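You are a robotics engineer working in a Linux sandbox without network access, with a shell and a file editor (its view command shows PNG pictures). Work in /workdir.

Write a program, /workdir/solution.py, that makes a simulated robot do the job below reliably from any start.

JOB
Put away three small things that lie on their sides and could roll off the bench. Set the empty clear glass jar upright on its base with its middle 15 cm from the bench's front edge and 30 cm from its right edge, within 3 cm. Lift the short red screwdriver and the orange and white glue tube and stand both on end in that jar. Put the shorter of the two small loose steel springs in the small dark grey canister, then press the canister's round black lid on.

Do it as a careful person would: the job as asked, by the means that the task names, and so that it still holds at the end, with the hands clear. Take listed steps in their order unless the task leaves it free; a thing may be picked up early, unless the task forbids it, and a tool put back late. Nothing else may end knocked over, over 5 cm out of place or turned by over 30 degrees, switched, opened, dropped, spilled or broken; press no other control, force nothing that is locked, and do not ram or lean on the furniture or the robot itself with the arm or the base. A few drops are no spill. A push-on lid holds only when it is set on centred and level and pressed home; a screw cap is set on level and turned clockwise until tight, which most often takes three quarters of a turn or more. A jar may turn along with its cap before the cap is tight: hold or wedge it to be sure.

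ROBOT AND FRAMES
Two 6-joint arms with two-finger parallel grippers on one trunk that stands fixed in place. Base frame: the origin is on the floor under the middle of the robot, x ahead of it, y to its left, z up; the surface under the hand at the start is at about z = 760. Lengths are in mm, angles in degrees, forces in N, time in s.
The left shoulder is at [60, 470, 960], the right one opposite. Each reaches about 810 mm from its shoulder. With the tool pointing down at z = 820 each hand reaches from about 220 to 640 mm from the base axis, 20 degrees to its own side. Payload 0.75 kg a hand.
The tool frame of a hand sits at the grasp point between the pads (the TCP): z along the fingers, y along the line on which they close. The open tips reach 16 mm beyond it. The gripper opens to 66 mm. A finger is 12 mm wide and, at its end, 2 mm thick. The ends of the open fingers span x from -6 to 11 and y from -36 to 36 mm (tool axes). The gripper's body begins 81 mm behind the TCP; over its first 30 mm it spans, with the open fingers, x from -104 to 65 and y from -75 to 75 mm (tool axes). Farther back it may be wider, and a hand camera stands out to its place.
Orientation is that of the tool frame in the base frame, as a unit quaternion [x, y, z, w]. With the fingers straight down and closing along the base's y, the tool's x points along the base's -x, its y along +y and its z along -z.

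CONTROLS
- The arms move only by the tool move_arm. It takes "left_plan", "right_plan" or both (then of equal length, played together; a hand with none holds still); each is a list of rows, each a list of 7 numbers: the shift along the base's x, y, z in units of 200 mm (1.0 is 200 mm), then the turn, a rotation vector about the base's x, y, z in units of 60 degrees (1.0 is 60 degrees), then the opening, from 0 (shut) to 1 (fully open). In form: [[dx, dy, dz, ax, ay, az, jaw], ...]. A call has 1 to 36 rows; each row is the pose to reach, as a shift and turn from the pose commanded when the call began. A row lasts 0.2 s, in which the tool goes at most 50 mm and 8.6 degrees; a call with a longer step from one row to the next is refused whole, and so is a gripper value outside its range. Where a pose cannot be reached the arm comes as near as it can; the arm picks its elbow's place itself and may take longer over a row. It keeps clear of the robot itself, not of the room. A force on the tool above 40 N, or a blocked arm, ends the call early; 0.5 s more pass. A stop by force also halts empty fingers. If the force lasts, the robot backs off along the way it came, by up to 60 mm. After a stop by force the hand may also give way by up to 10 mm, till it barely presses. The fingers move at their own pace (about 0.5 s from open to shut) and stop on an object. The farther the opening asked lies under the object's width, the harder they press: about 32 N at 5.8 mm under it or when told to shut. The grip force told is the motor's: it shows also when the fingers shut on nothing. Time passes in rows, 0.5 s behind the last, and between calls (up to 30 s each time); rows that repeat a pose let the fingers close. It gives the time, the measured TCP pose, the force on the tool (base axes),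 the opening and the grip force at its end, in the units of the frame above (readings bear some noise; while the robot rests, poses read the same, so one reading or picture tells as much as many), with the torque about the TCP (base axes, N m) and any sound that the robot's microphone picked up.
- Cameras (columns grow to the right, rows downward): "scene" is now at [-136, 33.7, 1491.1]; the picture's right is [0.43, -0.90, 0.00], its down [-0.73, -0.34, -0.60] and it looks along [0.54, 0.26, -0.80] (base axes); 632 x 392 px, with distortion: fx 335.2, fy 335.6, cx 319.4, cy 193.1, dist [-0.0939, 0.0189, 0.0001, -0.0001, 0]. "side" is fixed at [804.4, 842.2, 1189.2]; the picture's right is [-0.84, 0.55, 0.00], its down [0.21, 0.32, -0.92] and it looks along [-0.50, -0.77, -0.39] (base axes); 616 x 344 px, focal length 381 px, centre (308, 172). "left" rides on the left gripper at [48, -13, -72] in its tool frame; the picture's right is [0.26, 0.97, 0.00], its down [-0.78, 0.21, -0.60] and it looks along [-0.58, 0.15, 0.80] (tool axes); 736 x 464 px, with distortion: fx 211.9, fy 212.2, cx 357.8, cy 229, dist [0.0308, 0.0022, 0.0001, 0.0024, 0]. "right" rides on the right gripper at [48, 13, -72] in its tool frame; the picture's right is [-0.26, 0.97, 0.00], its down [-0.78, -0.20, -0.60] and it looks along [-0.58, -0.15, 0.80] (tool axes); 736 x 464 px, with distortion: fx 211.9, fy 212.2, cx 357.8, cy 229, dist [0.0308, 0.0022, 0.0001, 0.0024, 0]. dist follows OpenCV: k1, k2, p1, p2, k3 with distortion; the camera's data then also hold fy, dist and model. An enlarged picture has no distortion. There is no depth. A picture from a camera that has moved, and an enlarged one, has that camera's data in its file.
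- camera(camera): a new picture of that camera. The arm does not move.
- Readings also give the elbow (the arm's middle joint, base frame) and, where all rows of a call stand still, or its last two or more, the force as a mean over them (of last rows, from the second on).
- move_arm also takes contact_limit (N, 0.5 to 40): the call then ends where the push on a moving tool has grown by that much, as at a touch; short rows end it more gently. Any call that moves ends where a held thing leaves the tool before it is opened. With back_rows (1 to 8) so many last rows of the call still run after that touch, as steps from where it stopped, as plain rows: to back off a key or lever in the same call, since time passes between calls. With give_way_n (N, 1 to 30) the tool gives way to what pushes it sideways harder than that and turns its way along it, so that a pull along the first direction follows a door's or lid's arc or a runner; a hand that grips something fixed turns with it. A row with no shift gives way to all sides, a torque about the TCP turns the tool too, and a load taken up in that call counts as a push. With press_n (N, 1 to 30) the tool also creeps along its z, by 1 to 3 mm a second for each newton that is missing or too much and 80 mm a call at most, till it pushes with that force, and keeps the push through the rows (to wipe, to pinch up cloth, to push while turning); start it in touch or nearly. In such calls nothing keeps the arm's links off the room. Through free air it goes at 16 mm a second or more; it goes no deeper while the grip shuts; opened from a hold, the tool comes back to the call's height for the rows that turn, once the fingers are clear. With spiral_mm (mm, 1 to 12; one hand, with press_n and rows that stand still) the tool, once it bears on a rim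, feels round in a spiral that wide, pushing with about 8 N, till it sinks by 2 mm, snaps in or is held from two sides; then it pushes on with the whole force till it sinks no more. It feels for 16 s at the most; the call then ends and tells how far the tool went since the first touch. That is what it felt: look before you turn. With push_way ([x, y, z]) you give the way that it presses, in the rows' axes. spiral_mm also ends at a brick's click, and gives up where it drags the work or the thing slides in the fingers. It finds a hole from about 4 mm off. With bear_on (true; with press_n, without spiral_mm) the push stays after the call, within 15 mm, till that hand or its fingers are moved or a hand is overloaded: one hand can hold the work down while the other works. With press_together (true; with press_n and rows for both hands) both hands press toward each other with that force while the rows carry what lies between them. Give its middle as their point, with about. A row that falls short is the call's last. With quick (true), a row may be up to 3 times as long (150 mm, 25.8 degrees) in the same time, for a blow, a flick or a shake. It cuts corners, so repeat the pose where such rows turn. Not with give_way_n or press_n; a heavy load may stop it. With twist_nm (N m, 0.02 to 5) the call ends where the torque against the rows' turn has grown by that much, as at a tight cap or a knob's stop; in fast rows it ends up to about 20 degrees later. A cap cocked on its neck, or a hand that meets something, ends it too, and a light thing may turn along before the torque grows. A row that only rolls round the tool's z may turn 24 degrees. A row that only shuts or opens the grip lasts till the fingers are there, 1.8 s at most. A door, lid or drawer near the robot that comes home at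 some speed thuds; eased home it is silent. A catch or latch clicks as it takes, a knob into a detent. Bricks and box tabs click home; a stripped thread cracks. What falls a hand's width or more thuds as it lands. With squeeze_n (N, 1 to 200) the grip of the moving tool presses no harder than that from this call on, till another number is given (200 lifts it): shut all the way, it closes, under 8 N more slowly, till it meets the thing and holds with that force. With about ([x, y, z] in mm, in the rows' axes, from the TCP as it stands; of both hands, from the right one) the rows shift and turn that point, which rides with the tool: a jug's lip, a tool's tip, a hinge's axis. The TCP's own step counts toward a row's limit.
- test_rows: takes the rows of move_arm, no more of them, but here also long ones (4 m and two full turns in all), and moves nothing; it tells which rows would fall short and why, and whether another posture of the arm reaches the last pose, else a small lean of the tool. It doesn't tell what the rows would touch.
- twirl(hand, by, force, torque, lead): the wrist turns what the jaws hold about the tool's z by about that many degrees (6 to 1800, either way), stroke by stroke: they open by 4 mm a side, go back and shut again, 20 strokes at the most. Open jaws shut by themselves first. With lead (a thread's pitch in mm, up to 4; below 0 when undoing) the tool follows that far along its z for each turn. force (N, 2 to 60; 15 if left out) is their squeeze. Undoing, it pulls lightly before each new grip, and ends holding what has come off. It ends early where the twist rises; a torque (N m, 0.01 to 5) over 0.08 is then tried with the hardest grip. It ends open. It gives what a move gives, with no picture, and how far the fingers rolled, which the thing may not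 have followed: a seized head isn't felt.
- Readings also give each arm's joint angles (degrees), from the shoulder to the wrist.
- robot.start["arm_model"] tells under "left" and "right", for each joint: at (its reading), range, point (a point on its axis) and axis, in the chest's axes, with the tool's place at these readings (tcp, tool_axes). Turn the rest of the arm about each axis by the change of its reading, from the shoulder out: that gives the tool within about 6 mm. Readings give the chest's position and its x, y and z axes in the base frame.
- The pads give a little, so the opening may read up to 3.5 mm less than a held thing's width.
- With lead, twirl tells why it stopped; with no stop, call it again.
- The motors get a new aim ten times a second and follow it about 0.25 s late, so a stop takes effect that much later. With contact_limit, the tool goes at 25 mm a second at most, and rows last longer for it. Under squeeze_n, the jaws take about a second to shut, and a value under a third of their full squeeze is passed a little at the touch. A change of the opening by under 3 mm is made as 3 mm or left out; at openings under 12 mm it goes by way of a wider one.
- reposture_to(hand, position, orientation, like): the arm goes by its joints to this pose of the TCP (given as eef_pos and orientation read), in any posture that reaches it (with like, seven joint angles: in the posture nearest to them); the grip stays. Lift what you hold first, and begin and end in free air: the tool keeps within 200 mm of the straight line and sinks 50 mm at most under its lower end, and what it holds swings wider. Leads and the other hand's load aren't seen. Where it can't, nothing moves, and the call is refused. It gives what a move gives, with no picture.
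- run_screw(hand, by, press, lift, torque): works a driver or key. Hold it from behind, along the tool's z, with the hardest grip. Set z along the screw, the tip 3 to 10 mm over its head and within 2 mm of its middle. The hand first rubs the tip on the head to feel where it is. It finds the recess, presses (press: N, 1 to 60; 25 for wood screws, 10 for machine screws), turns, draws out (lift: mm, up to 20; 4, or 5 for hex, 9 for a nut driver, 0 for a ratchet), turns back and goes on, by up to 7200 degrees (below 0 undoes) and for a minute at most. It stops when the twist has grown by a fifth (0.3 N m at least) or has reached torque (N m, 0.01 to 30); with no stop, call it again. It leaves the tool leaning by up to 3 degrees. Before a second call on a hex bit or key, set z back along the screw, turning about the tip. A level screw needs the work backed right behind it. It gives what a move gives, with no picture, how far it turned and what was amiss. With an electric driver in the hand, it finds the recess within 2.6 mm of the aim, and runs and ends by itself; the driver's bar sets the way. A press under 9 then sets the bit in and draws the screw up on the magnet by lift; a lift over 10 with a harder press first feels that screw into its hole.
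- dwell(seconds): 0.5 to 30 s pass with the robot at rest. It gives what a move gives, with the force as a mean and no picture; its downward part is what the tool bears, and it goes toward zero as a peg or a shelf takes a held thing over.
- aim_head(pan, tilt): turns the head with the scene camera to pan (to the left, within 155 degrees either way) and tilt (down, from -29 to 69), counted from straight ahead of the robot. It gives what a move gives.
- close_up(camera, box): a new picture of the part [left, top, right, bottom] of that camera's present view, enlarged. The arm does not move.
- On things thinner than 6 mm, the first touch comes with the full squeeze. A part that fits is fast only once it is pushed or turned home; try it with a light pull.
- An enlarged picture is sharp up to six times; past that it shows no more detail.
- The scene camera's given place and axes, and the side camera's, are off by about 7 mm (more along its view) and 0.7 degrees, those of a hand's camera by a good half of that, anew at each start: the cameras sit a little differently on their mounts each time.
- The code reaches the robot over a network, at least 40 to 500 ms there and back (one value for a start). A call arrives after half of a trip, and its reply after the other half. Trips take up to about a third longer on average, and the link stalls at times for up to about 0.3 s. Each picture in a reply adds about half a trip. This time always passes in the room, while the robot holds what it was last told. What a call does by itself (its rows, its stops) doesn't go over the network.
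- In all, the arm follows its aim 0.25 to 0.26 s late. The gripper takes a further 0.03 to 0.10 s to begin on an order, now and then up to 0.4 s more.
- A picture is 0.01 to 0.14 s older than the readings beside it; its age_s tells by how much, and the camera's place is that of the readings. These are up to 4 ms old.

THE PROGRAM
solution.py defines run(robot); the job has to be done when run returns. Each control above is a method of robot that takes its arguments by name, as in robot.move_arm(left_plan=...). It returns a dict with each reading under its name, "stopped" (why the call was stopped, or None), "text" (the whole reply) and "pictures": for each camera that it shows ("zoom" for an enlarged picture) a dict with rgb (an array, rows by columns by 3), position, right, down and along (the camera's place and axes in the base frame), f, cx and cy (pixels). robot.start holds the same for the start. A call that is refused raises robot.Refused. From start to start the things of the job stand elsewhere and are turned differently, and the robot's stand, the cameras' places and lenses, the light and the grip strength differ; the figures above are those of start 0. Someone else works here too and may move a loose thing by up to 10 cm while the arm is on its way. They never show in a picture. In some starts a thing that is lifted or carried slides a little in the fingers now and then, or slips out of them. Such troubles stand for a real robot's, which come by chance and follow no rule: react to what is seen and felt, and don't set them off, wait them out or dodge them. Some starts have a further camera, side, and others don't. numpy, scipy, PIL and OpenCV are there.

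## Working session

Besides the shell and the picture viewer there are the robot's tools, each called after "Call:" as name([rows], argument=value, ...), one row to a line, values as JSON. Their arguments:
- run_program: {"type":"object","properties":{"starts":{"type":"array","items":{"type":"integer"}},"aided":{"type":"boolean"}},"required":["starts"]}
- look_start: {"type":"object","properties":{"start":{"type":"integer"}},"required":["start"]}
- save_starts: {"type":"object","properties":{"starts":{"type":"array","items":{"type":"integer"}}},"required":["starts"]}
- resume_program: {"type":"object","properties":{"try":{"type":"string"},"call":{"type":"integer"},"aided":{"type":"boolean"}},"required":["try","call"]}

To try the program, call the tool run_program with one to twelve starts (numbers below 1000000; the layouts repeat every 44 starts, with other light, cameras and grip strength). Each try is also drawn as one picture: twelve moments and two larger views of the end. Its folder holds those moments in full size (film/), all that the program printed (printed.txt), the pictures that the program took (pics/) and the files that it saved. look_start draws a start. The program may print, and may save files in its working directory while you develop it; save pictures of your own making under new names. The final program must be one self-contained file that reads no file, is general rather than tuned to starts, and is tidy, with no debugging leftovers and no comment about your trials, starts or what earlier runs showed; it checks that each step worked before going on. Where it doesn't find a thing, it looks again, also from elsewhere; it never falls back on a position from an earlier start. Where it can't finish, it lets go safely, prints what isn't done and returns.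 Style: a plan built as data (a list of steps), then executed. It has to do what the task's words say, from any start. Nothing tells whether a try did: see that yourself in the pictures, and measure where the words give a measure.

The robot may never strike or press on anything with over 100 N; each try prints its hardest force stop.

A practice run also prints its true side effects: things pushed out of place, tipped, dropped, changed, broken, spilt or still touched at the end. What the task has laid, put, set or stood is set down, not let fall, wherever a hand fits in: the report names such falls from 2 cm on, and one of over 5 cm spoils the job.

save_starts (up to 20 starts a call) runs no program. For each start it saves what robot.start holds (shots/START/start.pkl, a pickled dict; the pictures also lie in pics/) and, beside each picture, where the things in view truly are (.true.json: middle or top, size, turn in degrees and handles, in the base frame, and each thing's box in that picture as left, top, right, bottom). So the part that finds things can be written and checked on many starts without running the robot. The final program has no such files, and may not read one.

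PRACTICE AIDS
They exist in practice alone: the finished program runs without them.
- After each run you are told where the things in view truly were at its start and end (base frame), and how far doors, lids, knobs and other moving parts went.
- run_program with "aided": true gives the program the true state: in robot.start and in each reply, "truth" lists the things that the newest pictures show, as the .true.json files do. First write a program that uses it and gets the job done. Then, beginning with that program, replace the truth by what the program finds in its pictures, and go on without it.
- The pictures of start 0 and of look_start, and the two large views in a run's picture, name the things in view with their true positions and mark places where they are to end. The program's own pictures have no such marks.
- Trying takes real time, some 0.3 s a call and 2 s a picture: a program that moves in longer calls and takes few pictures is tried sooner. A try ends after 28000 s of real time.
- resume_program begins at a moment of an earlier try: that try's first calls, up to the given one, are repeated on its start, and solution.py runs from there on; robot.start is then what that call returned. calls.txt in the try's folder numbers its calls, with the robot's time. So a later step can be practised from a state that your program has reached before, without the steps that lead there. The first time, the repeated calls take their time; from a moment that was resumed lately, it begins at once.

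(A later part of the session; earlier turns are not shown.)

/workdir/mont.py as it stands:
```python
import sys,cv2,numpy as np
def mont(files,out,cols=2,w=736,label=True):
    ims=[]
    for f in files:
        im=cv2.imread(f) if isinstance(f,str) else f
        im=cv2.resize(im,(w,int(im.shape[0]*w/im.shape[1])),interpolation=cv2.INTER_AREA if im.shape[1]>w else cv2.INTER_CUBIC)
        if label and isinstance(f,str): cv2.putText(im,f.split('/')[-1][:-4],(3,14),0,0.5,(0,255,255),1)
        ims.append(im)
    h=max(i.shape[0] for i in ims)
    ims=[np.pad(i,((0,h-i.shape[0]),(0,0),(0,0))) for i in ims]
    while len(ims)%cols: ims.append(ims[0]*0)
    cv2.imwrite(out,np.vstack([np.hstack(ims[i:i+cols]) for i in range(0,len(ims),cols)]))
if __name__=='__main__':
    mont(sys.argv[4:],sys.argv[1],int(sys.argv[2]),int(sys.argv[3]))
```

```bash
cd /workdir; cat src/f_hands.py
```

```text
# ---------------------------------------------------------------- moving among things

FLOOR = 4  # of the jar and of the canister, over the bench
HUB = {'left': pose(facing(-20), [350, 330, 1040]), 'right': pose(facing(50), [300, -60, 1040])}


class Unreachable(Trouble):
    """No pose for a step is within reach and clear of obstacles."""


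def raised(tool, height):
    return shifted(tool, UP * max(height - tool[2, 3], 0))


def backed(tool, by):
    return shifted(tool, -by * tool[:3, 2])


def approach(tool, height):
    """The pose that lies higher by so much, back along the fingers."""
    return backed(tool, -height / tool[2, 2])


def angle_between(one, other):
    return np.degrees(np.linalg.norm(difference(one, other)[1]))


def lowest(tool, points):
    return apply(tool, points.reshape(-1, 3))[:, 2].min()


class Load:
    """A held thing: its middle and axis in the tool frame."""

    def __init__(self, thing, tool):
        self.thing = thing
        self.middle, self.axis = apply(inverse(tool), thing.middle), thing.axis @ tool[:3, :3]

    def follow(self, tool):
        self.thing.middle, self.thing.axis = apply(tool, self.middle), tool[:3, :3] @ self.axis

    def points(self):
        local = copy.copy(self.thing)
        local.middle, local.axis = self.middle, self.axis
        return local.rim_points()

    def upright(self, heading, foot, tilt=0.0):
        """The tool pose that has the thing upright, or tilted, with its lower end at a point."""
        rotation = facing(heading, tilt + np.degrees(np.arctan2(-self.axis[0], -self.axis[2])))
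        return pose(rotation, foot - rotation @ (self.middle - self.axis * self.thing.length / 2))


class Hands:
    """Moves the hands clear of obstacles and keeps track of the things."""

    def __init__(self, robot):
        self.body = Body(robot)
        self.arms = list(self.body.arms.values())
        self.things = things()
        self.bench = self.views = None
        self.failures, self.dice = 0, np.random.default_rng(0)

    def other(self, arm):
        return next(one for one in self.arms if one is not arm)

    def holder(self, thing):
        return next((arm for arm in self.arms if arm.load and arm.load.thing is thing), None)

    def free_arms(self):
        return [arm for arm in self.arms if not arm.load]

    def heading(self, arm, point):
        return heading_of(point - arm.points[0])

    def clearance(self, points, but=None):
        """From each point to the clutter and to the things that rest on the bench."""
        return np.min([self.bench.distance(points)] + [
            thing.distance(points) for thing in self.things.values()
            if thing.known and thing is not but and not self.holder(thing)], 0)

    def distance(self, points):
        return min(self.clearance(points).min(), points[:, 2].min() - TABLE)

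    def lowest_parts(self, arm):
        """The fingertips and the load, in the tool frame."""
        return np.r_[fingers(arm.gap)[:, :4].reshape(-1, 3), arm.load.points() if arm.load else [PADS]]

    def bare_spots(self, radius):
        """(cost, point) for places on the front part of the bench with that much room round them."""
        places = np.array(list(itertools.product(range(80, 260, 25), range(70, 400, 25))))
        points = np.array([self.bench.at(back, left, 2) for back, left in places])
        return [(max(70 - room, 0) / 4 + max(130 - back, 0) / 10, point - 2 * UP)
                for (back, _), point, room in zip(places, points, self.clearance(points)) if room > radius]

    def room(self, arm, tool, joints):
        """The room round the hand and the forearm; the fingers need less of it, their ends none."""
        roots = fingers(24).reshape(-1, 3)
        elbow, _, wrist = arm.chain(joints)[1][2:5]
        return min(self.distance(apply(tool, np.concatenate(HAND))),
                   self.distance(apply(tool, roots[roots[:, 2] < -30])) + 8,
                   self.bench.distance(np.linspace(wrist, elbow, 10)).min() - 30)

    def strain(self, arm, tool):
        """How bad a pose is: 0 if it is well within reach and clear of obstacles."""
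        joints = arm.posture(tool)
        if joints is None:
            return np.inf
        return (max(32 - arm.room(joints), 0) ** 2 / 10
                + max(20 - self.room(arm, tool, joints), 0) ** 2 / 5)

    def easiest(self, options, what, limit=90):
        """Of options (cost, [(arm, pose), ...], choice), the choice with least cost and strain.

        After repeated failures the costs are jumbled a little, so that another way gets its turn.
        """
        jumble = 8 * max(self.failures - 1, 0)
        options = [(cost + jumble * self.dice.random(), *rest) for cost, *rest in options]
        best, least = None, limit
        for cost, poses, choice in sorted(options, key=lambda option: option[0]):
            for arm, tool in poses:
                cost += self.strain(arm, tool) if cost < least else 0
            if cost < least:
                best, least = choice, cost
                seen = poses  #dev
        self.note(what, 'cost', round(least, 1), best is not None and [(a.name, self.angles(t), round(a.room(a.posture(t))), round(self.room(a, t, a.posture(t)))) for a, t in seen])  #dev
        if best is None:
            raise Unreachable(f'no hand can {what}')
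        return best

    # ---- moving

    def check_load(self, arm):
        if arm.load:
            thing = arm.load.thing
            arm.load.follow(arm.pose)
            if arm.gap < 1.5:
                self.note('LOST', thing.name, arm.gap, arm.pose[:3, 3], self.true(thing))  #dev
                arm.load, thing.known = None, False
                raise Trouble(f'the {thing.name} slipped out of the fingers')

    def move(self, arm, *targets, **options):
        """Move through free air."""
        stopped = self.body.go(arm, *targets, **options)
        if stopped:
            self.note('STOPPED', stopped)  #dev
            self.body.call('dwell', seconds=1.5)
        self.check_load(arm)
        if stopped:
            raise Trouble(f'the {arm.name} hand was {stopped}')

    def settle(self, arm, target, within=1.0):
        """Move to a pose and correct until the fingertips are there."""
        bias, misses = arm.bias.copy(), []
        for count in range(8):
            self.move(arm, target, stride=20)
            misses.append(apply(target, PADS) - apply(arm.pose, PADS))
            if np.linalg.norm(misses[-1]) < within + 0.1 * count:
                break
            if count > 1 and (misses[-3:] @ unit(misses[-1])).min() > 3.5:
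                arm.bias = bias
                raise Trouble(f'something is in the way of the {arm.name} hand')
        self.note('  settle', count + 1, round(np.linalg.norm(misses[-1]), 1))  #dev

    def ways_to(self, arm, target, *via):
        """(cost, height, poses) for the free ways to a pose: straight, or higher up."""
        parts, ways = self.lowest_parts(arm), []
        for height in (0, 880, 930, 990, 1060):
            way = [raised(arm.pose, height), *via, raised(target, height), target]
            try:
                path = self.body.route(arm, way, 15)
            except Trouble:
                continue
            tools = [(arm.correction(joints) @ told, joints) for told, joints in path]
            rooms = [min(self.room(arm, tool, joints), self.distance(apply(tool, parts)))
                     for tool, joints in [(arm.pose, arm.joints)] + tools]
            if min(rooms) > min(2, rooms[0] - 2):
                ways.append((max(min(30, rooms[0], rooms[-1]) - min(rooms), 3), height, way))
                if ways[-1][0] == 3:
                    break
        return ways

    def travel(self, arm, target):
        """Go to a pose over, or else round, whatever stands in the way."""
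        ways = self.ways_to(arm, target) or self.ways_to(arm, target, HUB[arm.name])
        if not ways:
            raise Unreachable(f'the {arm.name} hand has no free way')
        way = min(ways)[2]
        self.move(arm, *[tool for tool, last in zip(way, [arm.pose] + way)
                         if np.abs(tool - last).max() > 0.01] or [target])

    def park(self, arm):
        if np.linalg.norm(arm.pose[:3, 3] - PARK[arm.name][:3, 3]) > 60:
            self.travel(arm, PARK[arm.name])

    def bring(self, arm, target):
        """Send the other hand out of the way and go to a pose."""
        self.park(self.other(arm))
        self.travel(arm, target)

    def rise(self, arm, height, stride=15):
        """Go straight up by a height, or by as much of it as the arm reaches."""
        for share in (1, 0.75, 0.5, 0.25):
            target = shifted(arm.pose, UP * height * share)
            if arm.posture(target) is not None:
                return self.move(arm, target, stride=stride)

    def touch_down(self, arm, tool, beyond):
        """Lower the hand a little beyond a pose; returns how far over that pose it came to rest."""
        self.body.go(arm, shifted(tool, -UP * beyond), stride=5, free=False)
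        self.check_load(arm)
        self.note('down', difference(arm.pose, tool)[0], arm.force, self.body.reply['stopped'] or '')  #dev
        return arm.pose[2, 3] - tool[2, 3]

    # ---- looking

    def pictures(self, thing, cameras, radius=None):
        """Enlarged pictures of a thing; whatever else a hand holds may hide it."""
        views = [self.body.zoom(camera, thing.middle, radius or thing.extent + 12) for camera in cameras]
        for view, arm in itertools.product(views, self.arms):
            if arm.load and arm.load.thing is not thing:
                view.hide(arm.load.thing.rim_points(), 2.0)
        return views

    def refit(self, thing, arm, least=0.0):
        """Update a resting thing's place from a hand's picture; False if it is not there."""
        views = self.pictures(thing, [arm.name])
        middle, axis, score = fit_resting(thing, views, thing.middle, thing.axis)
        self.note('refit', thing.name, round(score, 2), 'by', middle - thing.middle, 'vs truth', self.off(thing, middle, axis), views, thing, middle, axis)  #dev
        thing.known = (score >= max(thing.sure, least)
                       and not (thing.afar and runs_on(views[0], thing, middle, axis)))
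        if thing.known:
            thing.middle, thing.axis = middle, axis
        return thing.known

    def sight(self, arm, thing, tool, side=UP):
        """The cost of looking at a thing from a pose: it should show whole, and from that side."""
        view = self.body.eye(arm.name, tool)
        for points in [*fingers(arm.gap), *([arm.load.points()] if arm.load else [])]:
            view.hide(apply(tool, points), 3.0)
        hidden = 1 - view.shows(thing.rim_points(), 12).mean()
        aslant = np.linalg.norm(unit(view.place - thing.middle) - side)
        room = self.distance(apply(tool, self.lowest_parts(arm)))
        return 60 * hidden + (10 if arm.load else 20) * aslant + max(20 - room, 0) ** 2 / 5

    def look_from_above(self, thing, height=130, side=UP):
        """Bring a free hand's camera over the place where a thing is thought to be."""
        options = []
        for arm, pitch, turn, ahead, higher in itertools.product(
                self.free_arms(), (-15, 0, 20, 40), (0, -45, 45), (80, 40, 0, -50), (0, 50)):
            heading = self.heading(arm, thing.middle) + turn
            tool = pads_at(facing(heading, pitch),
                           np.r_[thing.middle[:2], TABLE + height + higher] + ahead * flat(heading))
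            away = np.linalg.norm(tool[:3, 3] - arm.pose[:3, 3])
            options.append((self.sight(arm, thing, tool, side) + abs(turn) / 30 + higher / 20 + away / 200,
                            [(arm, tool)], (arm, tool)))
        arm, tool = self.easiest(options, f'look at the {thing.name}')
        self.bring(arm, tool)
        return arm

    def spot(self, thing, views, near=None):
        """Find a thing on the bench, or near a point; doubtful places are looked at from close by."""
        low, high = self.bench.at(0, 0), self.bench.at(Bench.DEPTH, Bench.WIDTH)
        if near is not None:
            low, high = np.maximum(low, near - 170), np.minimum(high, near + 170)
        thing.known, thing.base, before = False, TABLE, thing.middle
        found = [place for place in search(thing, views, *np.c_[low, high][:2])
                 if self.bench.holds(place[0])]
        self.note('spot', thing.name, [(m[:2].round().tolist(), round(float(s), 2)) for m, _, s in found[:3]], self.true(thing))  #dev
        scores = [score for _, _, score in found] + [0, 0]
        plain = not thing.afar and scores[0] > max(0.5, scores[1] + 0.1)
        for thing.middle, thing.axis, score in found[:10 if thing.afar else 3]:
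            least = 0.3 if thing.afar else min(0.85 - score, 0.45)
            with contextlib.suppress(Unreachable):
                if plain or score > 0.2 and self.refit(thing, self.look_from_above(thing), least):
                    thing.known = True
                    if not thing.lying:
                        self.bench.forget(thing.middle, thing.radius + 18)
                    return True
        thing.middle = before
        return False

    def glance(self, thing):
        """Pictures of the bench round the place where a thing last was."""
        point = np.r_[thing.middle[:2], TABLE]
        views = []
        for x, y in ((0, 0), (-90, 0), (0, 90), (70, 0), (0, -90), (-110, -80), (-110, 80)):
            options = [(pitch / 10 + 30 * bool(arm.load) + np.linalg.norm(point - arm.pose[:3, 3]) / 100,
                        [(arm, tool)], (arm, tool))
                       for arm, pitch in itertools.product(self.arms, (0, 20, 40))
                       for tool in [pads_at(facing(self.heading(arm, point), pitch), point + [x, y, 200])]]
            with contextlib.suppress(Unreachable):
                arm, tool = self.easiest(options, 'look round', 70)
                self.bring(arm, tool)
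                views.append(self.body.look(arm.name))
                if arm.load:
                    views[-1].hide(arm.load.thing.rim_points(), 2.0)
        return views + [self.body.zoom('scene', point, 170)]

    def locate(self, thing):
        """Find a thing whose place is not known: round where it last was, then on the whole bench."""
        if thing.known:
            return
        if thing.middle is None:
            self.spot(thing, self.views)
        else:
            self.spot(thing, self.glance(thing), thing.middle)
        if not thing.known:
            for arm in self.arms:
                self.park(arm)
            self.views = survey(self.body)
            if not self.spot(thing, self.views):
                raise Trouble(f'the {thing.name} was not found')

    def home_in(self, thing, choose, heights):
        """Approach a resting thing along the fingers and look at it anew at each height.

        choose() gives the arm and its pose at the thing; the last estimate of both is returned.
        """
        thing.known = thing.known and thing.misses < 2
        for _ in range(4):
            self.locate(thing)
            arm, tool = choose()
            relative, start = inverse(thing.frame) @ tool, thing.middle
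            self.bring(arm, approach(tool, heights[0]))
            for height in heights:
                if height != heights[0]:
                    self.settle(arm, approach(thing.frame @ relative, height), 2.0)
                if not self.refit(thing, arm) or np.linalg.norm(thing.middle - start) > 12:
                    self.move(arm, approach(tool, heights[0]))
                    break
            else:
                return arm, thing.frame @ relative
        raise Trouble(f'the {thing.name} did not stay in sight')

    def bring_over(self, arm, vessel, choose):
        """Bring the load over a vessel, look at both and return the pose that choose() then gives."""
        self.locate(vessel)
        tool = choose()
        for _ in range(5):
            ahead, height = -unit(tool[:3, 0] * [1, 1, 0]), self.headroom(arm, vessel, tool) + 15
            options = [(self.sight(arm, vessel, place) + higher / 8, [(arm, place)], place)
                       for by, higher in itertools.product(range(-90, 61, 10), (0, 25, 55))
                       for place in [shifted(tool, UP * (height + higher) + ahead * by)]]
            self.bring(arm, self.easiest(options, f'look at the {vessel.name}', 200))
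            self.inspect(arm, arm.name, 'scene')
            there = self.refit(vessel, arm)
            if there and vessel is self.things['jar']:
                for thing in self.contents(vessel):
                    self.see_inside(vessel, arm, thing)
            self.locate(vessel)
            last, tool = tool, choose()
            if there and np.linalg.norm(difference(tool, last)[0]) < 14 and angle_between(tool, last) < 16:
                return tool
        raise Trouble(f'the {vessel.name} did not stay in sight')

    def see_inside(self, vessel, arm, thing):
        """Whether a thing shows in the canister, or on its end in the jar; its place is updated."""
        if vessel is self.things['canister']:
            middle, axis = vessel.at(FLOOR + thing.length / 2), UP
            score = glint(self.pictures(vessel, [arm.name])[0], vessel)
            self.note('glint', round(score, 2))  #dev
            there = score > 0.55
        else:
            views = self.pictures(vessel, [arm.name, 'scene'], 65)
            middle, axis, score = fit_on_end(thing, views, vessel.at(FLOOR))
            self.note('on end', thing.name, round(score, 2), 'vs truth', self.off(thing, middle, axis), views, thing, middle, axis)  #dev
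            there = score > 0.2 and np.linalg.norm((middle - vessel.middle)[:2]) < vessel.radius
        if there:
            thing.middle, thing.axis, thing.known, thing.vessel = middle, axis, True, vessel
        return there

    def contents(self, vessel):
        return [thing for thing in self.things.values() if thing.vessel is vessel]

    def headroom(self, arm, vessel, tool):
        """How far over a pose the load is just clear of a vessel and what stands in it."""
        top = max(thing.at(thing.length)[2] for thing in [vessel] + self.contents(vessel))
        return top + 8 - lowest(tool, arm.load.points())

    # ---- holding

    def grip(self, arm, thing, width, force, centred=True):
        """Close the fingers on a thing that is this wide between them."""
        for _ in range(3):
            gap = self.body.jaws(arm, 0, squeeze_n=force)
            if not self.body.reply['stopped']:
                break
        self.note('grip', thing.name, 'gap', gap, 'of', round(width, 1), self.body.reply[arm.name + '_finger_force'], 'force', arm.force)  #dev
        if not max(width - 4.5, width / 4, 1.8) < gap < width + 3:
            self.body.jaws(arm, width + 8)
            raise Trouble(f'the fingers did not close on the {thing.name}')
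        arm.load, thing.vessel, thing.base = Load(thing, arm.pose), None, TABLE
        if centred:
            arm.load.middle[1], arm.load.axis = 0, unit(arm.load.axis * [1, 0, 1])

    def release(self, arm, by):
        arm.load = None
        self.body.jaws(arm, arm.gap + by)

    def inspect(self, arm, *cameras):
        """Find out from enlarged pictures how a held thing lies in the fingers."""
        load, tool, thing = arm.load, arm.pose, arm.load.thing
        views = self.pictures(thing, cameras)
        pivot = load.middle + load.axis * (load.axis @ (PADS - load.middle))
        ways = np.array([load.axis, np.cross([0, 1, 0], load.axis), [0, 1, 0]])
        steps = np.array([1, 0.7, 0.5, 2.5 / thing.length])
        spreads = np.array([2.5, 1.5, 1.5, 0.07] if thing.lying else [0.15, 1.5, 1.5, 0.01])

        def fit_swung(degrees):
            def place(numbers):
                turns = Rotation.from_rotvec((numbers[:, 3:] + np.radians(degrees)) * [0, 1, 0])
                middles = pivot + turns.apply(load.middle - pivot + numbers[:, :3] @ ways)
                return apply(tool, middles), turns.apply(load.axis) @ tool[:3, :3].T
            return fit_closely(thing, views, place, steps, spreads)

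        middle, axis, score = fit_swung(0)
        if score < 0.6 * thing.sure and thing.lying:
            middle, axis, score = max(map(fit_swung, (-60, -40, -20, 20, 40, 60)), key=lambda found: found[2])
        self.note('inspect', thing.name, round(score, 2), ways @ ((middle - thing.middle) @ tool[:3, :3]), round(np.degrees(np.cross(thing.axis, axis) @ tool[:3, 1]), 1), 'gap', arm.gap, 'vs truth', self.off(thing, middle, axis), views, thing, middle, axis)  #dev
        if score >= 0.6 * thing.sure:
            thing.middle, thing.axis = middle, axis
            arm.load = Load(thing, tool)
```

```bash
cd /workdir; cat src/b_robot.py
```

```text
class Body:
    """Moves the arms to true poses and takes calibrated pictures."""

    def __init__(self, robot):
        self.robot = robot
        self.arms = {name: Arm(name, robot.start) for name in ('left', 'right')}
        self.mounts = {name: np.zeros(6) for name in ('left', 'right', 'scene')}
        self.lenses = {name: View(robot.start['pictures'][name], name) for name in self.mounts}
        self.on_hand = {name: inverse(arm.told) @ self.lenses[name].told
                        for name, arm in self.arms.items()}
        self.reply, self.sounds = robot.start, ''

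    def call(self, control, **arguments):
        try:
            self.reply = getattr(self.robot, control)(**arguments)
        except self.robot.Refused as refusal:
            raise Trouble(f'{control} was refused: {refusal}')
        for arm in self.arms.values():
            arm.read(self.reply)
        self.sounds += str(self.reply.get('heard', ''))
        return self.reply

    # ---- pictures

    def locate(self, view):
        """Give a view its calibrated camera pose."""
        mount = self.mounts[view.camera]
        view.pose = view.told @ pose(rot(mount[:3]), mount[3:])
        if view.joints is not None:
            view.pose = self.arms[view.camera].correction(view.joints) @ view.pose
        return view

    def finish(self, picture, camera):
        arm = self.arms.get(camera)
        view = self.locate(View(picture, camera, arm.joints.copy() if arm else None))
        for other in self.arms.values():
            for points in fingers(other.gap):
                view.hide(apply(other.pose, points[points[:, 2] > -60]), 1.2)
            for points in HAND if other is not arm else ():
                view.hide(apply(other.pose, points))
        view.balance()
        return view

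    def look(self, camera):
        self.lenses[camera] = self.finish(self.robot.camera(camera=camera)['pictures'][camera], camera)
        return self.lenses[camera]

    def eye(self, camera, tool=None):
        """The camera's model at its present place, or with its hand at a true pose."""
        view = copy.copy(self.lenses[camera])
        view.free, view.blockers = np.full_like(view.free, 255), []
        if camera in self.arms:
            mount = self.mounts[camera]
            tool = self.arms[camera].pose if tool is None else tool
            view.pose = tool @ self.on_hand[camera] @ pose(rot(mount[:3]), mount[3:])
        return view

    def zoom(self, camera, point, radius):
        """An enlarged picture of a ball round a point."""
        view = self.eye(camera)
        rim = point + radius * np.r_[view.pose[:3, :2].T, -view.pose[:3, :2].T]
        pixels = view.project(rim)
        share = np.clip((np.ptp(pixels, axis=0) / view.size).max(), 1 / 6, 0.9)
        span = np.ceil(view.size * share)
        corner = np.clip(np.round(pixels.mean(0) - span / 2), 0, view.size - 1 - span)
        box = [int(n) for n in (*corner, *(corner + span))]
        return self.finish(self.robot.close_up(camera=camera, box=box)['pictures']['zoom'], camera)

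    # ---- motion

    def play(self, arm, poses, **options):
        """Run commanded poses as rows; returns why the call stopped, or None."""
        rows, last = [], arm.commanded
        for target in poses:
            shift, turn = difference(target, last)
            count = int(max(np.linalg.norm(shift) / 48, np.degrees(np.linalg.norm(turn)) / 8.2)) + 1
            rows += [blend(last, target, (k + 1) / count) for k in range(count)]
            last = target
        for first in range(0, len(rows), 36):
            part = rows[first:first + 36]
            steps = [difference(target, arm.commanded) for target in part]
            plan = [[*map(float, shift / 200), *map(float, np.degrees(turn) / 60), float(arm.jaw)]
                    for shift, turn in steps]
            stopped = self.call('move_arm', **{arm.name + '_plan': plan}, **options)['stopped']
            if stopped:
                arm.commanded, arm.doubt = arm.told, 1.0
                return stopped
            arm.commanded = part[-1]
        return None

    def route(self, arm, targets, stride):
        """Read poses and joints along straight lines through true poses."""
        path, now, joints = [], arm.told, arm.solve(arm.told, arm.joints)
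        joints = arm.joints if joints is None else joints
        for target in targets:
            goal = arm.posture(target, margin=0)
            if goal is None:
                raise Trouble(f'the {arm.name} hand cannot reach {target[:3, 3].round()}')
            end = inverse(arm.correction(goal)) @ target
            exact = arm.solve(end, goal)
            goal = goal if exact is None else exact
            shift = end[:3, 3] - now[:3, 3]
            between = lambda share: arm.chain(joints + (goal - joints) * share)[2]
            sweep = sum(np.linalg.norm(difference(between((k + 1) / 6), between(k / 6))[1])
                        for k in range(6))
            count = int(np.ceil(max(np.linalg.norm(shift) / stride, np.degrees(sweep) / 6.5, 1)))
            seed = joints
            for share in np.arange(1, count + 1) / count:
                turn = between(share) if sweep > 0.2 and share < 1 else blend(now, end, share)
                told = pose(turn[:3, :3], now[:3, 3] + shift * share)
                exact = arm.solve(told, seed)
                seed = joints + (goal - joints) * share if exact is None else exact
                path.append((told, seed))
            now, joints = end, goal
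        return path

    def go(self, arm, *targets, stride=40.0, free=True, **options):
        """Move through true poses; in free air the miss at the end corrects later commands."""
        path = self.route(arm, targets, stride)
        poses, last = [], arm.solve(arm.told, arm.joints)
        for told, joints in path:
            step = joints - (arm.joints if last is None else last)
            arm.lead = np.clip(arm.lead + step / np.radians(0.08), -1, 1)
            poses.append(arm.command_for(told, joints))
            last = joints
        stopped = self.play(arm, poses + poses[-1:], **options)
        if free and not stopped:
            shift, turn = difference(path[-1][0], arm.told)
            arm.bias += arm.doubt * np.r_[np.clip(shift, -15, 15), np.clip(turn, -0.03, 0.03) / 2]
            arm.doubt = 0.55
        return stopped

    def press(self, arm, force):
        """Creep down and push with a force; returns how far the tool sank."""
        before = arm.told
        if not self.play(arm, [arm.commanded] * 15, press_n=force, push_way=[0, 0, -1]):
            arm.commanded, arm.doubt = shifted(arm.commanded, UP * (arm.told - before)[2, 3]), 1.0
        return before[2, 3] - arm.told[2, 3]

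    def push(self, arm, resting, force):
        """Push straight down from a resting command, with each joint led by as much as it gives."""
        joints = arm.solve(resting, arm.joints)
        if joints is None:
            raise Trouble(f'the {arm.name} hand cannot push here')
        axes, points, tool = arm.chain(joints)
        torques = np.cross(axes, apply(tool, PADS) - points) @ (-UP * force)
        return self.play(arm, [arm.chain(joints + arm.GIVE * torques)[2]] * 3)

    def jaws(self, arm, gap, **options):
        """Set the opening in mm and wait for the fingers."""
        arm.jaw = np.clip(gap / OPEN, 0, 1)
        self.play(arm, [arm.commanded] * 2, **options)
        return arm.gap
```

```bash
cd /workdir; d=runs/025_start142; ls $d | grep -E 'fit_(30|31|33)[0-9]'; python3 mont.py v/a.png 4 420 $d/fit_309_*.jpg $d/fit_313_*.jpg $d/fit_317_*.jpg $d/fit_339_*.jpg; cat src/d_vision.py
```

```text
fit_300_right.jpg
fit_309_right.jpg
fit_309_scene.jpg
fit_310_right.jpg
fit_313_right.jpg
fit_313_scene.jpg
fit_314_right.jpg
fit_317_right.jpg
fit_317_scene.jpg
fit_318_right.jpg
fit_339_right.jpg
fit_339_scene.jpg


# ---------------------------------------------------------------- finding things

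# A tint turns a picture (and its pixels per mm) into an image in which a thing is bright.

def darkness(rgb, scale=None):
    return -2 * np.log(rgb.mean(-1, dtype=np.float32) + 12)


def haze(rgb, scale):
    """Darkness, scaled up for the faint edges of glass."""
    return 4 * darkness(rgb)


def greyness(rgb, scale):
    """Mid grey, as bare steel looks from afar in a picture with a white bench."""
    low, high = np.float32(rgb.min(-1)), np.float32(rgb.max(-1))
    return np.clip(np.minimum(195 - high, low - 30) / 50, 0, 1) * (low > 0.7 * high)


def vividness(pale, strong):
    """Adds up two measures of a colour: one that is met through glass or glare, and a strict one."""
    return np.clip(pale - 0.5, 0, 1) + np.clip(strong - 0.5, 0, 1)


def redness(rgb, scale):
    r, g, b = np.moveaxis(rgb / (np.float32(rgb[..., :1]) + 15), -1, 0)
    excess = r - np.maximum(g, b)
    return vividness(10 * (excess - 2 * np.maximum(g - b, 0)), 3.5 * (excess - np.abs(g - b)))


def orangeness(rgb, scale):
    r, g, b = np.moveaxis(rgb / (np.float32(rgb[..., :1]) + 15), -1, 0)
    return vividness(7 * np.minimum(r - g, 2.5 * (g - b)), 4.5 * np.minimum(r - g, 2 * (g - b)))


def coils(rgb, scale):
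    """Patches that are ribbed as finely as a spring."""
    blur = lambda image, mm: cv2.GaussianBlur(image, None, mm * scale)
    ripple = np.abs(blur(darkness(rgb), 0.14) - blur(darkness(rgb), 0.4))
    energy = blur(np.minimum(ripple, 0.12), 0.5)
    disc = cv2.getStructuringElement(cv2.MORPH_ELLIPSE, (int(2 * scale) * 2 + 1,) * 2)
    return 12 * cv2.morphologyEx(energy, cv2.MORPH_OPEN, disc)


FLANK, RIM, SEAM, FACE = range(4)


def flank(*profile):
    """Edges along both sides of a profile of (distance along the axis, radius)."""
    along, radius = np.array(profile, float).T
    s = np.linspace(along[0], along[-1], int(min(np.ptp(along) / 3, 12)) + 3)[1:-1]
    slope = np.interp(s + 0.5, along, radius) - np.interp(s - 0.5, along, radius)
    return [(FLANK, a, np.interp(a, along, radius), side, -b, 1)
            for a, b in zip(s, slope) for side in (-1, 1)]


def circle_edge(kind, s, radius, outward=0, count=12):
    """Edges round a circle: a body's end (RIM), a change of paint (SEAM) or a top (FACE)."""
    return [(kind, s, radius, 2 * np.pi * (k + 0.5) / count, outward, kind != SEAM)
            for k in range(count)]


def drum(low, high, radius, count, kind=RIM):
    return (flank((low, radius), (high, radius)) + circle_edge(kind, low, radius, -1, count)
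            + circle_edge(kind, high, radius, 1, count))


class Thing:
    """A body of revolution whose edges show in a tint. Its axis starts at the end to go down.

    levels: the heights at which it is sought from above. sure: the least match that confirms it.
    lying: height of its middle and rise of its axis, if it rests on its side. faint: the contrast
    beyond which an edge is not its own. afar: its tint from far off, if that is another.
    """

    def __init__(self, name, tint, profile, edges, levels, sure=0.3, lying=None, faint=np.inf, afar=None):
        self.name, self.tint, self.edges = name, tint, np.array(edges, float)
        self.profile = np.array(profile, float)
        self.length, self.radius = self.profile.max(0)
        self.extent = np.hypot(self.length / 2, self.radius)
        self.levels, self.sure, self.lying, self.faint = levels, sure, lying, faint
        self.afar = afar
        self.middle = self.axis = self.vessel = None
        self.known, self.passed, self.base, self.misses = False, False, TABLE, 0

    def at(self, s):
        return self.middle + self.axis * (s - self.length / 2)

    @property
    def frame(self):
        return pose(rot(UP * np.radians(heading_of(self.axis) if self.lying else 0)), self.middle)

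    def rim_points(self):
        """Points on the surface, for telling how near it comes to others."""
        across = unit(np.cross(self.axis, [0.1, 0.7, 0.7]))
        ring = np.array([rot(self.axis * a) @ across for a in np.arange(12) * np.pi / 6])
        return np.concatenate([self.at(s) + ring * self.width(s) / 2
                               for s in np.linspace(0, self.length, 4)])

    def distance(self, points):
        """Roughly from points to the thing's surface."""
        along = (points - self.middle) @ self.axis
        across = np.linalg.norm(points - self.middle - along[:, None] * self.axis, axis=1)
        return np.hypot(np.maximum(np.abs(along) - self.length / 2, 0),
                        np.maximum(across - self.width(along + self.length / 2) / 2, 0))

    def width(self, s):
        return 2 * np.interp(s, *self.profile.T)

    def grip_width(self, s):
        """The width between pads whose middles are at s."""
        return self.width(s + np.linspace(-6, 6, 5)).max()

    def resting(self, x, y, heading):
        """Middles and axes of the thing at rest on the bench."""
        x, y, heading = np.broadcast_arrays(x, y, heading)
        height, rise = self.lying or (self.length / 2, np.pi / 2)
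        axis = np.stack([np.cos(heading) * np.cos(rise), np.sin(heading) * np.cos(rise),
                         np.full(x.shape, np.sin(rise))], -1)
        return np.stack([x, y, np.full(x.shape, self.base + height)], -1), axis

    def worth(self, contrast):
        """How well a step in the tint speaks for an edge of this thing."""
        return contrast / (np.abs(contrast) + 0.4) / (1 + (contrast / self.faint) ** 4)

    def outline(self, middles, axes, eye):
        """For each pose: edge points as seen from the eye, their normals, and which ones show."""
        kind, s, radius, angle, axial, radial = self.edges.T
        axes = axes[:, None]
        centres = middles[:, None] + (s - self.length / 2)[:, None] * axes
        along = ((eye - centres) * axes).sum(-1)
        toward = eye - centres - along[..., None] * axes
        across = np.linalg.norm(toward, axis=-1) + 1e-6
        grazing = (radius - axial * along) / across
        angle = np.where(kind == FLANK, angle * np.arccos(np.clip(grazing, -1, 1)), angle)
        toward /= across[..., None]
        out = np.cos(angle)[..., None] * toward + np.sin(angle)[..., None] * np.cross(axes, toward)
        facing_eye, distance = np.cos(angle) * across - radius, np.hypot(along, across)
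        shows = np.select([kind == FLANK, kind == RIM, kind == SEAM],
                          [np.abs(grazing) < 1, (facing_eye > 0) != (axial * along > 0),
                           facing_eye > 0.3 * distance], along > 0.15 * distance)
        return centres + radius[:, None] * out, axial[:, None] * axes + radial[:, None] * out, shows


def match(thing, parts, middles, axes, reach):
    """Mean contrast across the thing's edges, for each pose, over (view, tint, edges in sight)."""
    total, weight = 0, 0.1 * len(thing.edges)
    for view, image, in_sight in parts:
        points, normals, shows = thing.outline(middles, axes, view.place)
        both = points + np.array([-reach, reach])[:, None, None, None] * normals
        inside, outside = view.sample(image, both)
        total = total + (thing.worth(inside - outside) * shows * in_sight).sum(1)
        weight = weight + (shows * in_sight).sum(1)
    return total / weight


def fit(thing, views, place, steps, spreads, reaches, scan=0):
    """Climb from zeros to the numbers whose pose, place(numbers), matches the views best.

    Edges are sought within each reach (mm) in turn; numbers beyond their spreads cost a little.
    The first move may go up to scan steps along the first two numbers.
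    """
    numbers = np.zeros(len(steps))
    middle = place(numbers[None])[0][0]
    crops = [view.crop(middle, thing.extent + 20) for view in views]
    crops = [(view, thing.tint(view.rgb, view.scale(middle))) for view in crops if view is not None]
    if not crops:
        return numbers, 0.0
    near = [m for m in itertools.product((0, -1, 1), repeat=len(numbers)) if np.count_nonzero(m) <= 2]
    far = [m + near[0][2:] for m in itertools.product(range(-scan, scan + 1), repeat=2)]
    for reach in reaches:
        parts = []
        for view, image in crops:
            points = thing.outline(*place(numbers[None]), view.place)[0][0]
            pixels = reach * view.scale(middle)
            parts.append((view, cv2.GaussianBlur(image, None, max(0.6 * pixels, 0.5)),
                          view.shows(points, pixels)))
        for size in (reach, reach / 2.5):
            for _ in range(8):
                trials, far = numbers + size * steps * np.array(near + far), []
                scores = (match(thing, parts, *place(trials), reach)
                          - 0.01 * np.log1p((trials / spreads) ** 2).sum(1))
                numbers = trials[scores.argmax()]
                if scores.argmax() == 0:
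                    break
    return numbers, scores.max()


def fit_closely(thing, views, place, steps, spreads):
    """Middle, axis and match from enlarged pictures, for a thing near its guess or farther off."""
    fits = [fit(thing, views, place, steps, spreads, reaches, scan) for reaches, scan in (
        ((1.5, 0.8, 0.45), 0), ((0.9, 0.45), 8), ((4.0, 2.0, 0.9, 0.45), 0))]
    numbers, score = max(fits, key=lambda found: found[1])
    middles, axes = place(numbers[None])
    return middles[0], axes[0], score


def best_views(views, point, count):
    """The views that show a point most closely and steeply."""
    worth = [view.sees(point[None])[0] * view.scale(point) * unit(view.place - point)[2]
             for view in views]
    return [views[k] for k in np.argsort(worth)[::-1][:count] if worth[k] > 0]


def top_view(views, grid):
    """Colours of a level grid: the median over the views, of which steep ones count most."""
    colours, weights = [], []
    for view in views:
        steep = unit(view.place - grid)[..., 2]
        weight = view.sees(grid) * (steep > 0.5) * steep ** 4 * np.minimum(view.scale(grid), 1.5) ** 2
        colours.append(view.sample(view.rgb, grid))
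        weights.append(np.float32(weight))
    colours, weights = np.array(colours), np.array(weights)
    order = np.argsort(colours.sum(-1, dtype=np.uint16), 0)
    running = np.cumsum(np.take_along_axis(weights, order, 0), 0)
    median = np.take_along_axis(order, (running < 0.55 * running[-1]).sum(0)[None], 0)
    return np.take_along_axis(colours, median[..., None], 0)[0], running[-1] > 0


def guesses(thing, views, x_range, y_range, step=1.5):
    """Likely (x, y, heading) of a thing at rest, from top views; the likeliest comes first."""
    pad, layers = int(thing.length / step) + 20, []
    for level in thing.levels:
        grid = plane_grid(x_range, y_range, TABLE + level, step)
        colours, seen = top_view(views, grid)
        layers.append(np.pad(cv2.GaussianBlur(thing.tint(colours, 1 / step), None, 0.8), pad, 'edge'))
    rows, columns = seen.shape
    best, turned = np.full(seen.shape, -1.0), np.zeros(seen.shape)
    for heading in np.radians(np.arange(0, 360, 10) if thing.lying else [0]):
        middle, axis = thing.resting(np.zeros(1), 0, heading)
        points, normals, shows = (a[0] for a in thing.outline(middle, axis, np.array([1, 1, 1e5])))
        ends = (points[:, :2] + np.array([-2, 2])[:, None, None] * normals[:, :2])[:, shows]
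        score = np.zeros(seen.shape, np.float32)
        for layer, pair in itertools.product(layers, zip(*(np.round(ends / step).astype(int) + pad))):
            inside, outside = (layer[y:y + rows, x:x + columns] for x, y in pair)
            score += thing.worth(inside - outside)
        score /= shows.sum()
        turned[score > best] = heading
        best = np.maximum(best, score)
    peaks = np.argwhere(seen & (best == ndimage.maximum_filter(best, 11)))
    return [(*grid[r, c, :2], turned[r, c]) for r, c in peaks[np.argsort(-best[tuple(peaks.T)])]]


def at_rest(thing, x, y, heading):
    """The place, steps and spreads for fitting a resting thing near a guess."""
    def place(numbers):
        return thing.resting(x + numbers[:, 0], y + numbers[:, 1], heading + numbers[:, 2:].sum(1))

    count = 3 if thing.lying else 2
    return place, np.array([1, 1, 2.5 / thing.length])[:count], np.array([20, 20, 1])[:count]


def fit_resting(thing, views, middle, axis):
    return fit_closely(thing, views, *at_rest(thing, *middle[:2], np.radians(heading_of(axis))))


def fit_on_end(thing, views, floor):
    """Middle, axis and match of a thing in a jar: upright, unless it matches far better leaning."""
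    def standing(foot, tilt):
        def place(numbers):
            tilts = np.tile(tilt, (len(numbers), 1))
            tilts[:, :numbers.shape[1] - 2] += numbers[:, 2:]
            axes = Rotation.from_rotvec(tilts).apply(UP)
            lift = thing.width(0) / 2 * np.linalg.norm(axes[:, :2], axis=1)
            return foot + np.c_[numbers[:, :2], lift] + axes * thing.length / 2, axes
        return place

    def best(places, count):
        scales = np.r_[1, 1, [2.5 / thing.length] * 2][:count], np.array([15, 15, 0.4, 0.4])[:count]
        places.sort(key=lambda place: -fit(thing, views, place, *scales, (2.5,))[1])
        return max((fit_closely(thing, views, place, *scales) for place in places[:4]),
                   key=lambda found: found[2])

    ways = [(flat(heading), flat(heading + 90)) for heading in range(0, 360, 30)]
    upright = best([standing(floor + way * far, 0 * UP) for way, _ in ways for far in (7, 15)], 2)
    leaning = best([standing(floor - way * back + side * aside, side * tilt) for way, side in ways
                    for back, tilt in ((8, 0.4), (16, 0.6), (20, 0.85)) for aside in (-11, 0, 11)], 4)
    return upright if upright[2] > 0.8 * leaning[2] else leaning


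def runs_on(view, thing, middle, axis):
    """Whether the thing's tint goes on beyond one of its ends, as that of a longer one does."""
    image = thing.tint(view.rgb, view.scale(middle))
    mean = lambda low, high: view.sample(image, middle + np.linspace(low, high, 9)[:, None] * axis).mean()
    end = thing.length / 2
    return max(mean(end + 3, end + 7), mean(-end - 7, -end - 3)) > 0.8 * mean(5 - end, end - 5)


def stands_alone(views, thing, middle, axis):
    """By how much a lying thing is darker than all round it, as a piece of cable is not."""
    angles = np.arange(24)[:, None] * np.pi / 12
    ring = (np.cos(angles) * axis * (thing.length / 2 + 7)
            + np.sin(angles) * np.cross(UP, axis) * (thing.radius + 5))
    body, round_it = (darkness(top_view(views, middle + points)[0])
                      for points in (np.linspace(-axis, axis, 9) * thing.length / 3, ring))
    return body.mean() - np.percentile(round_it, 92)


def glint(view, canister):
    """How strongly bright metal shows deep inside the dark canister."""
    grid = plane_grid((-13, 13), (-13, 13), 0, 0.2)
    points = canister.at(canister.length) + grid
    lower = points + (points - view.place) * 18 / (view.place[2] - points[..., 2:])
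    deep = ((np.linalg.norm(grid, axis=-1) < 12) & view.sees(points)
            & (np.linalg.norm((lower - canister.middle)[..., :2], axis=-1) < 13))
    image = view.sample(darkness(view.rgb), points)
    ripple = cv2.GaussianBlur(image, None, 8) - cv2.GaussianBlur(image, None, 1.5)
    return np.percentile(ripple[deep], 98) if deep.sum() > 2000 else 0.0


def search(thing, views, x_range, y_range):
    """Fitted (middle, axis, match) for the likely places of a thing, the best first."""
    thing = copy.copy(thing)
    thing.tint = thing.afar or thing.tint
    fits = []
    for x, y, heading in guesses(thing, views, x_range, y_range)[:60]:
        place, *rest = at_rest(thing, x, y, heading)
        nearest = best_views(views, np.array([x, y, TABLE + thing.levels[0]]), 8)
        numbers, score = fit(thing, nearest, place, *rest, (2.5, 1.2))
        middle, axis = (item[0] for item in place(numbers[None]))
        if thing.afar and nearest:
            score += 0.3 * np.clip(stands_alone(nearest, thing, middle, axis), -0.3, 0.5)
        fits.append((middle, axis, score))
        if len(fits) >= 20 and not thing.afar and max(found[2] for found in fits) > 0.55:
            break
    fits.sort(key=lambda found: -found[2])
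    return [found for k, found in enumerate(fits)
            if all(np.linalg.norm(found[0] - better[0]) > 12 for better in fits[:k])]


HANDLE = [(0, 7), (2, 9.6), (6, 12), (12, 13.3), (16, 13.4), (24, 12.6), (32, 10.8), (40, 8.8),
          (47, 8.1), (54, 8.8), (59, 9.6), (62, 9)]


def things():
    return {
        'jar': Thing('glass jar', haze, [(0, 31), (65, 31)], drum(3, 65, 31, 32),
                     levels=(3, 64), sure=0.25, faint=4),
        'canister': Thing('canister', darkness, [(0, 15.5), (49, 15.5)],
                          circle_edge(FACE, 48.7, 14.15, count=36)
                          + circle_edge(FACE, 48.7, 15.3, count=36), levels=(49,)),
        'lid': Thing('canister lid', darkness, [(0, 17.7), (7, 17.7)], drum(0, 6.7, 17.3, 36), levels=(5,)),
        'screwdriver': Thing('screwdriver', redness, HANDLE + [(62.5, 2.7), (86, 2.7), (94, 0.5)],
                             flank(*HANDLE) + circle_edge(RIM, 0, 7, -1) + circle_edge(RIM, 62, 9, 1)
                             + circle_edge(FACE, 60.5, 9.4, count=18), levels=(11,), lying=(10.2, -0.1)),
        'tube': Thing('glue tube', orangeness, [(0, 4.9), (15, 4.9), (20, 7.5), (53, 7.5), (57.3, 1.5)],
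                      drum(0, 15, 4.9, 8) + drum(22.3, 31.3, 7.5, 10, SEAM)
                      + drum(34.8, 40.8, 7.5, 10, SEAM) + drum(48, 52.8, 7.5, 10, SEAM),
                      levels=(10,), lying=(7.5, 0)),
        'spring': Thing('short spring', coils, [(0, 4.3), (26.5, 4.3)], drum(0, 26.5, 4, 24),
                        levels=(4,), sure=0.2, lying=(4.3, 0), afar=greyness)}
```

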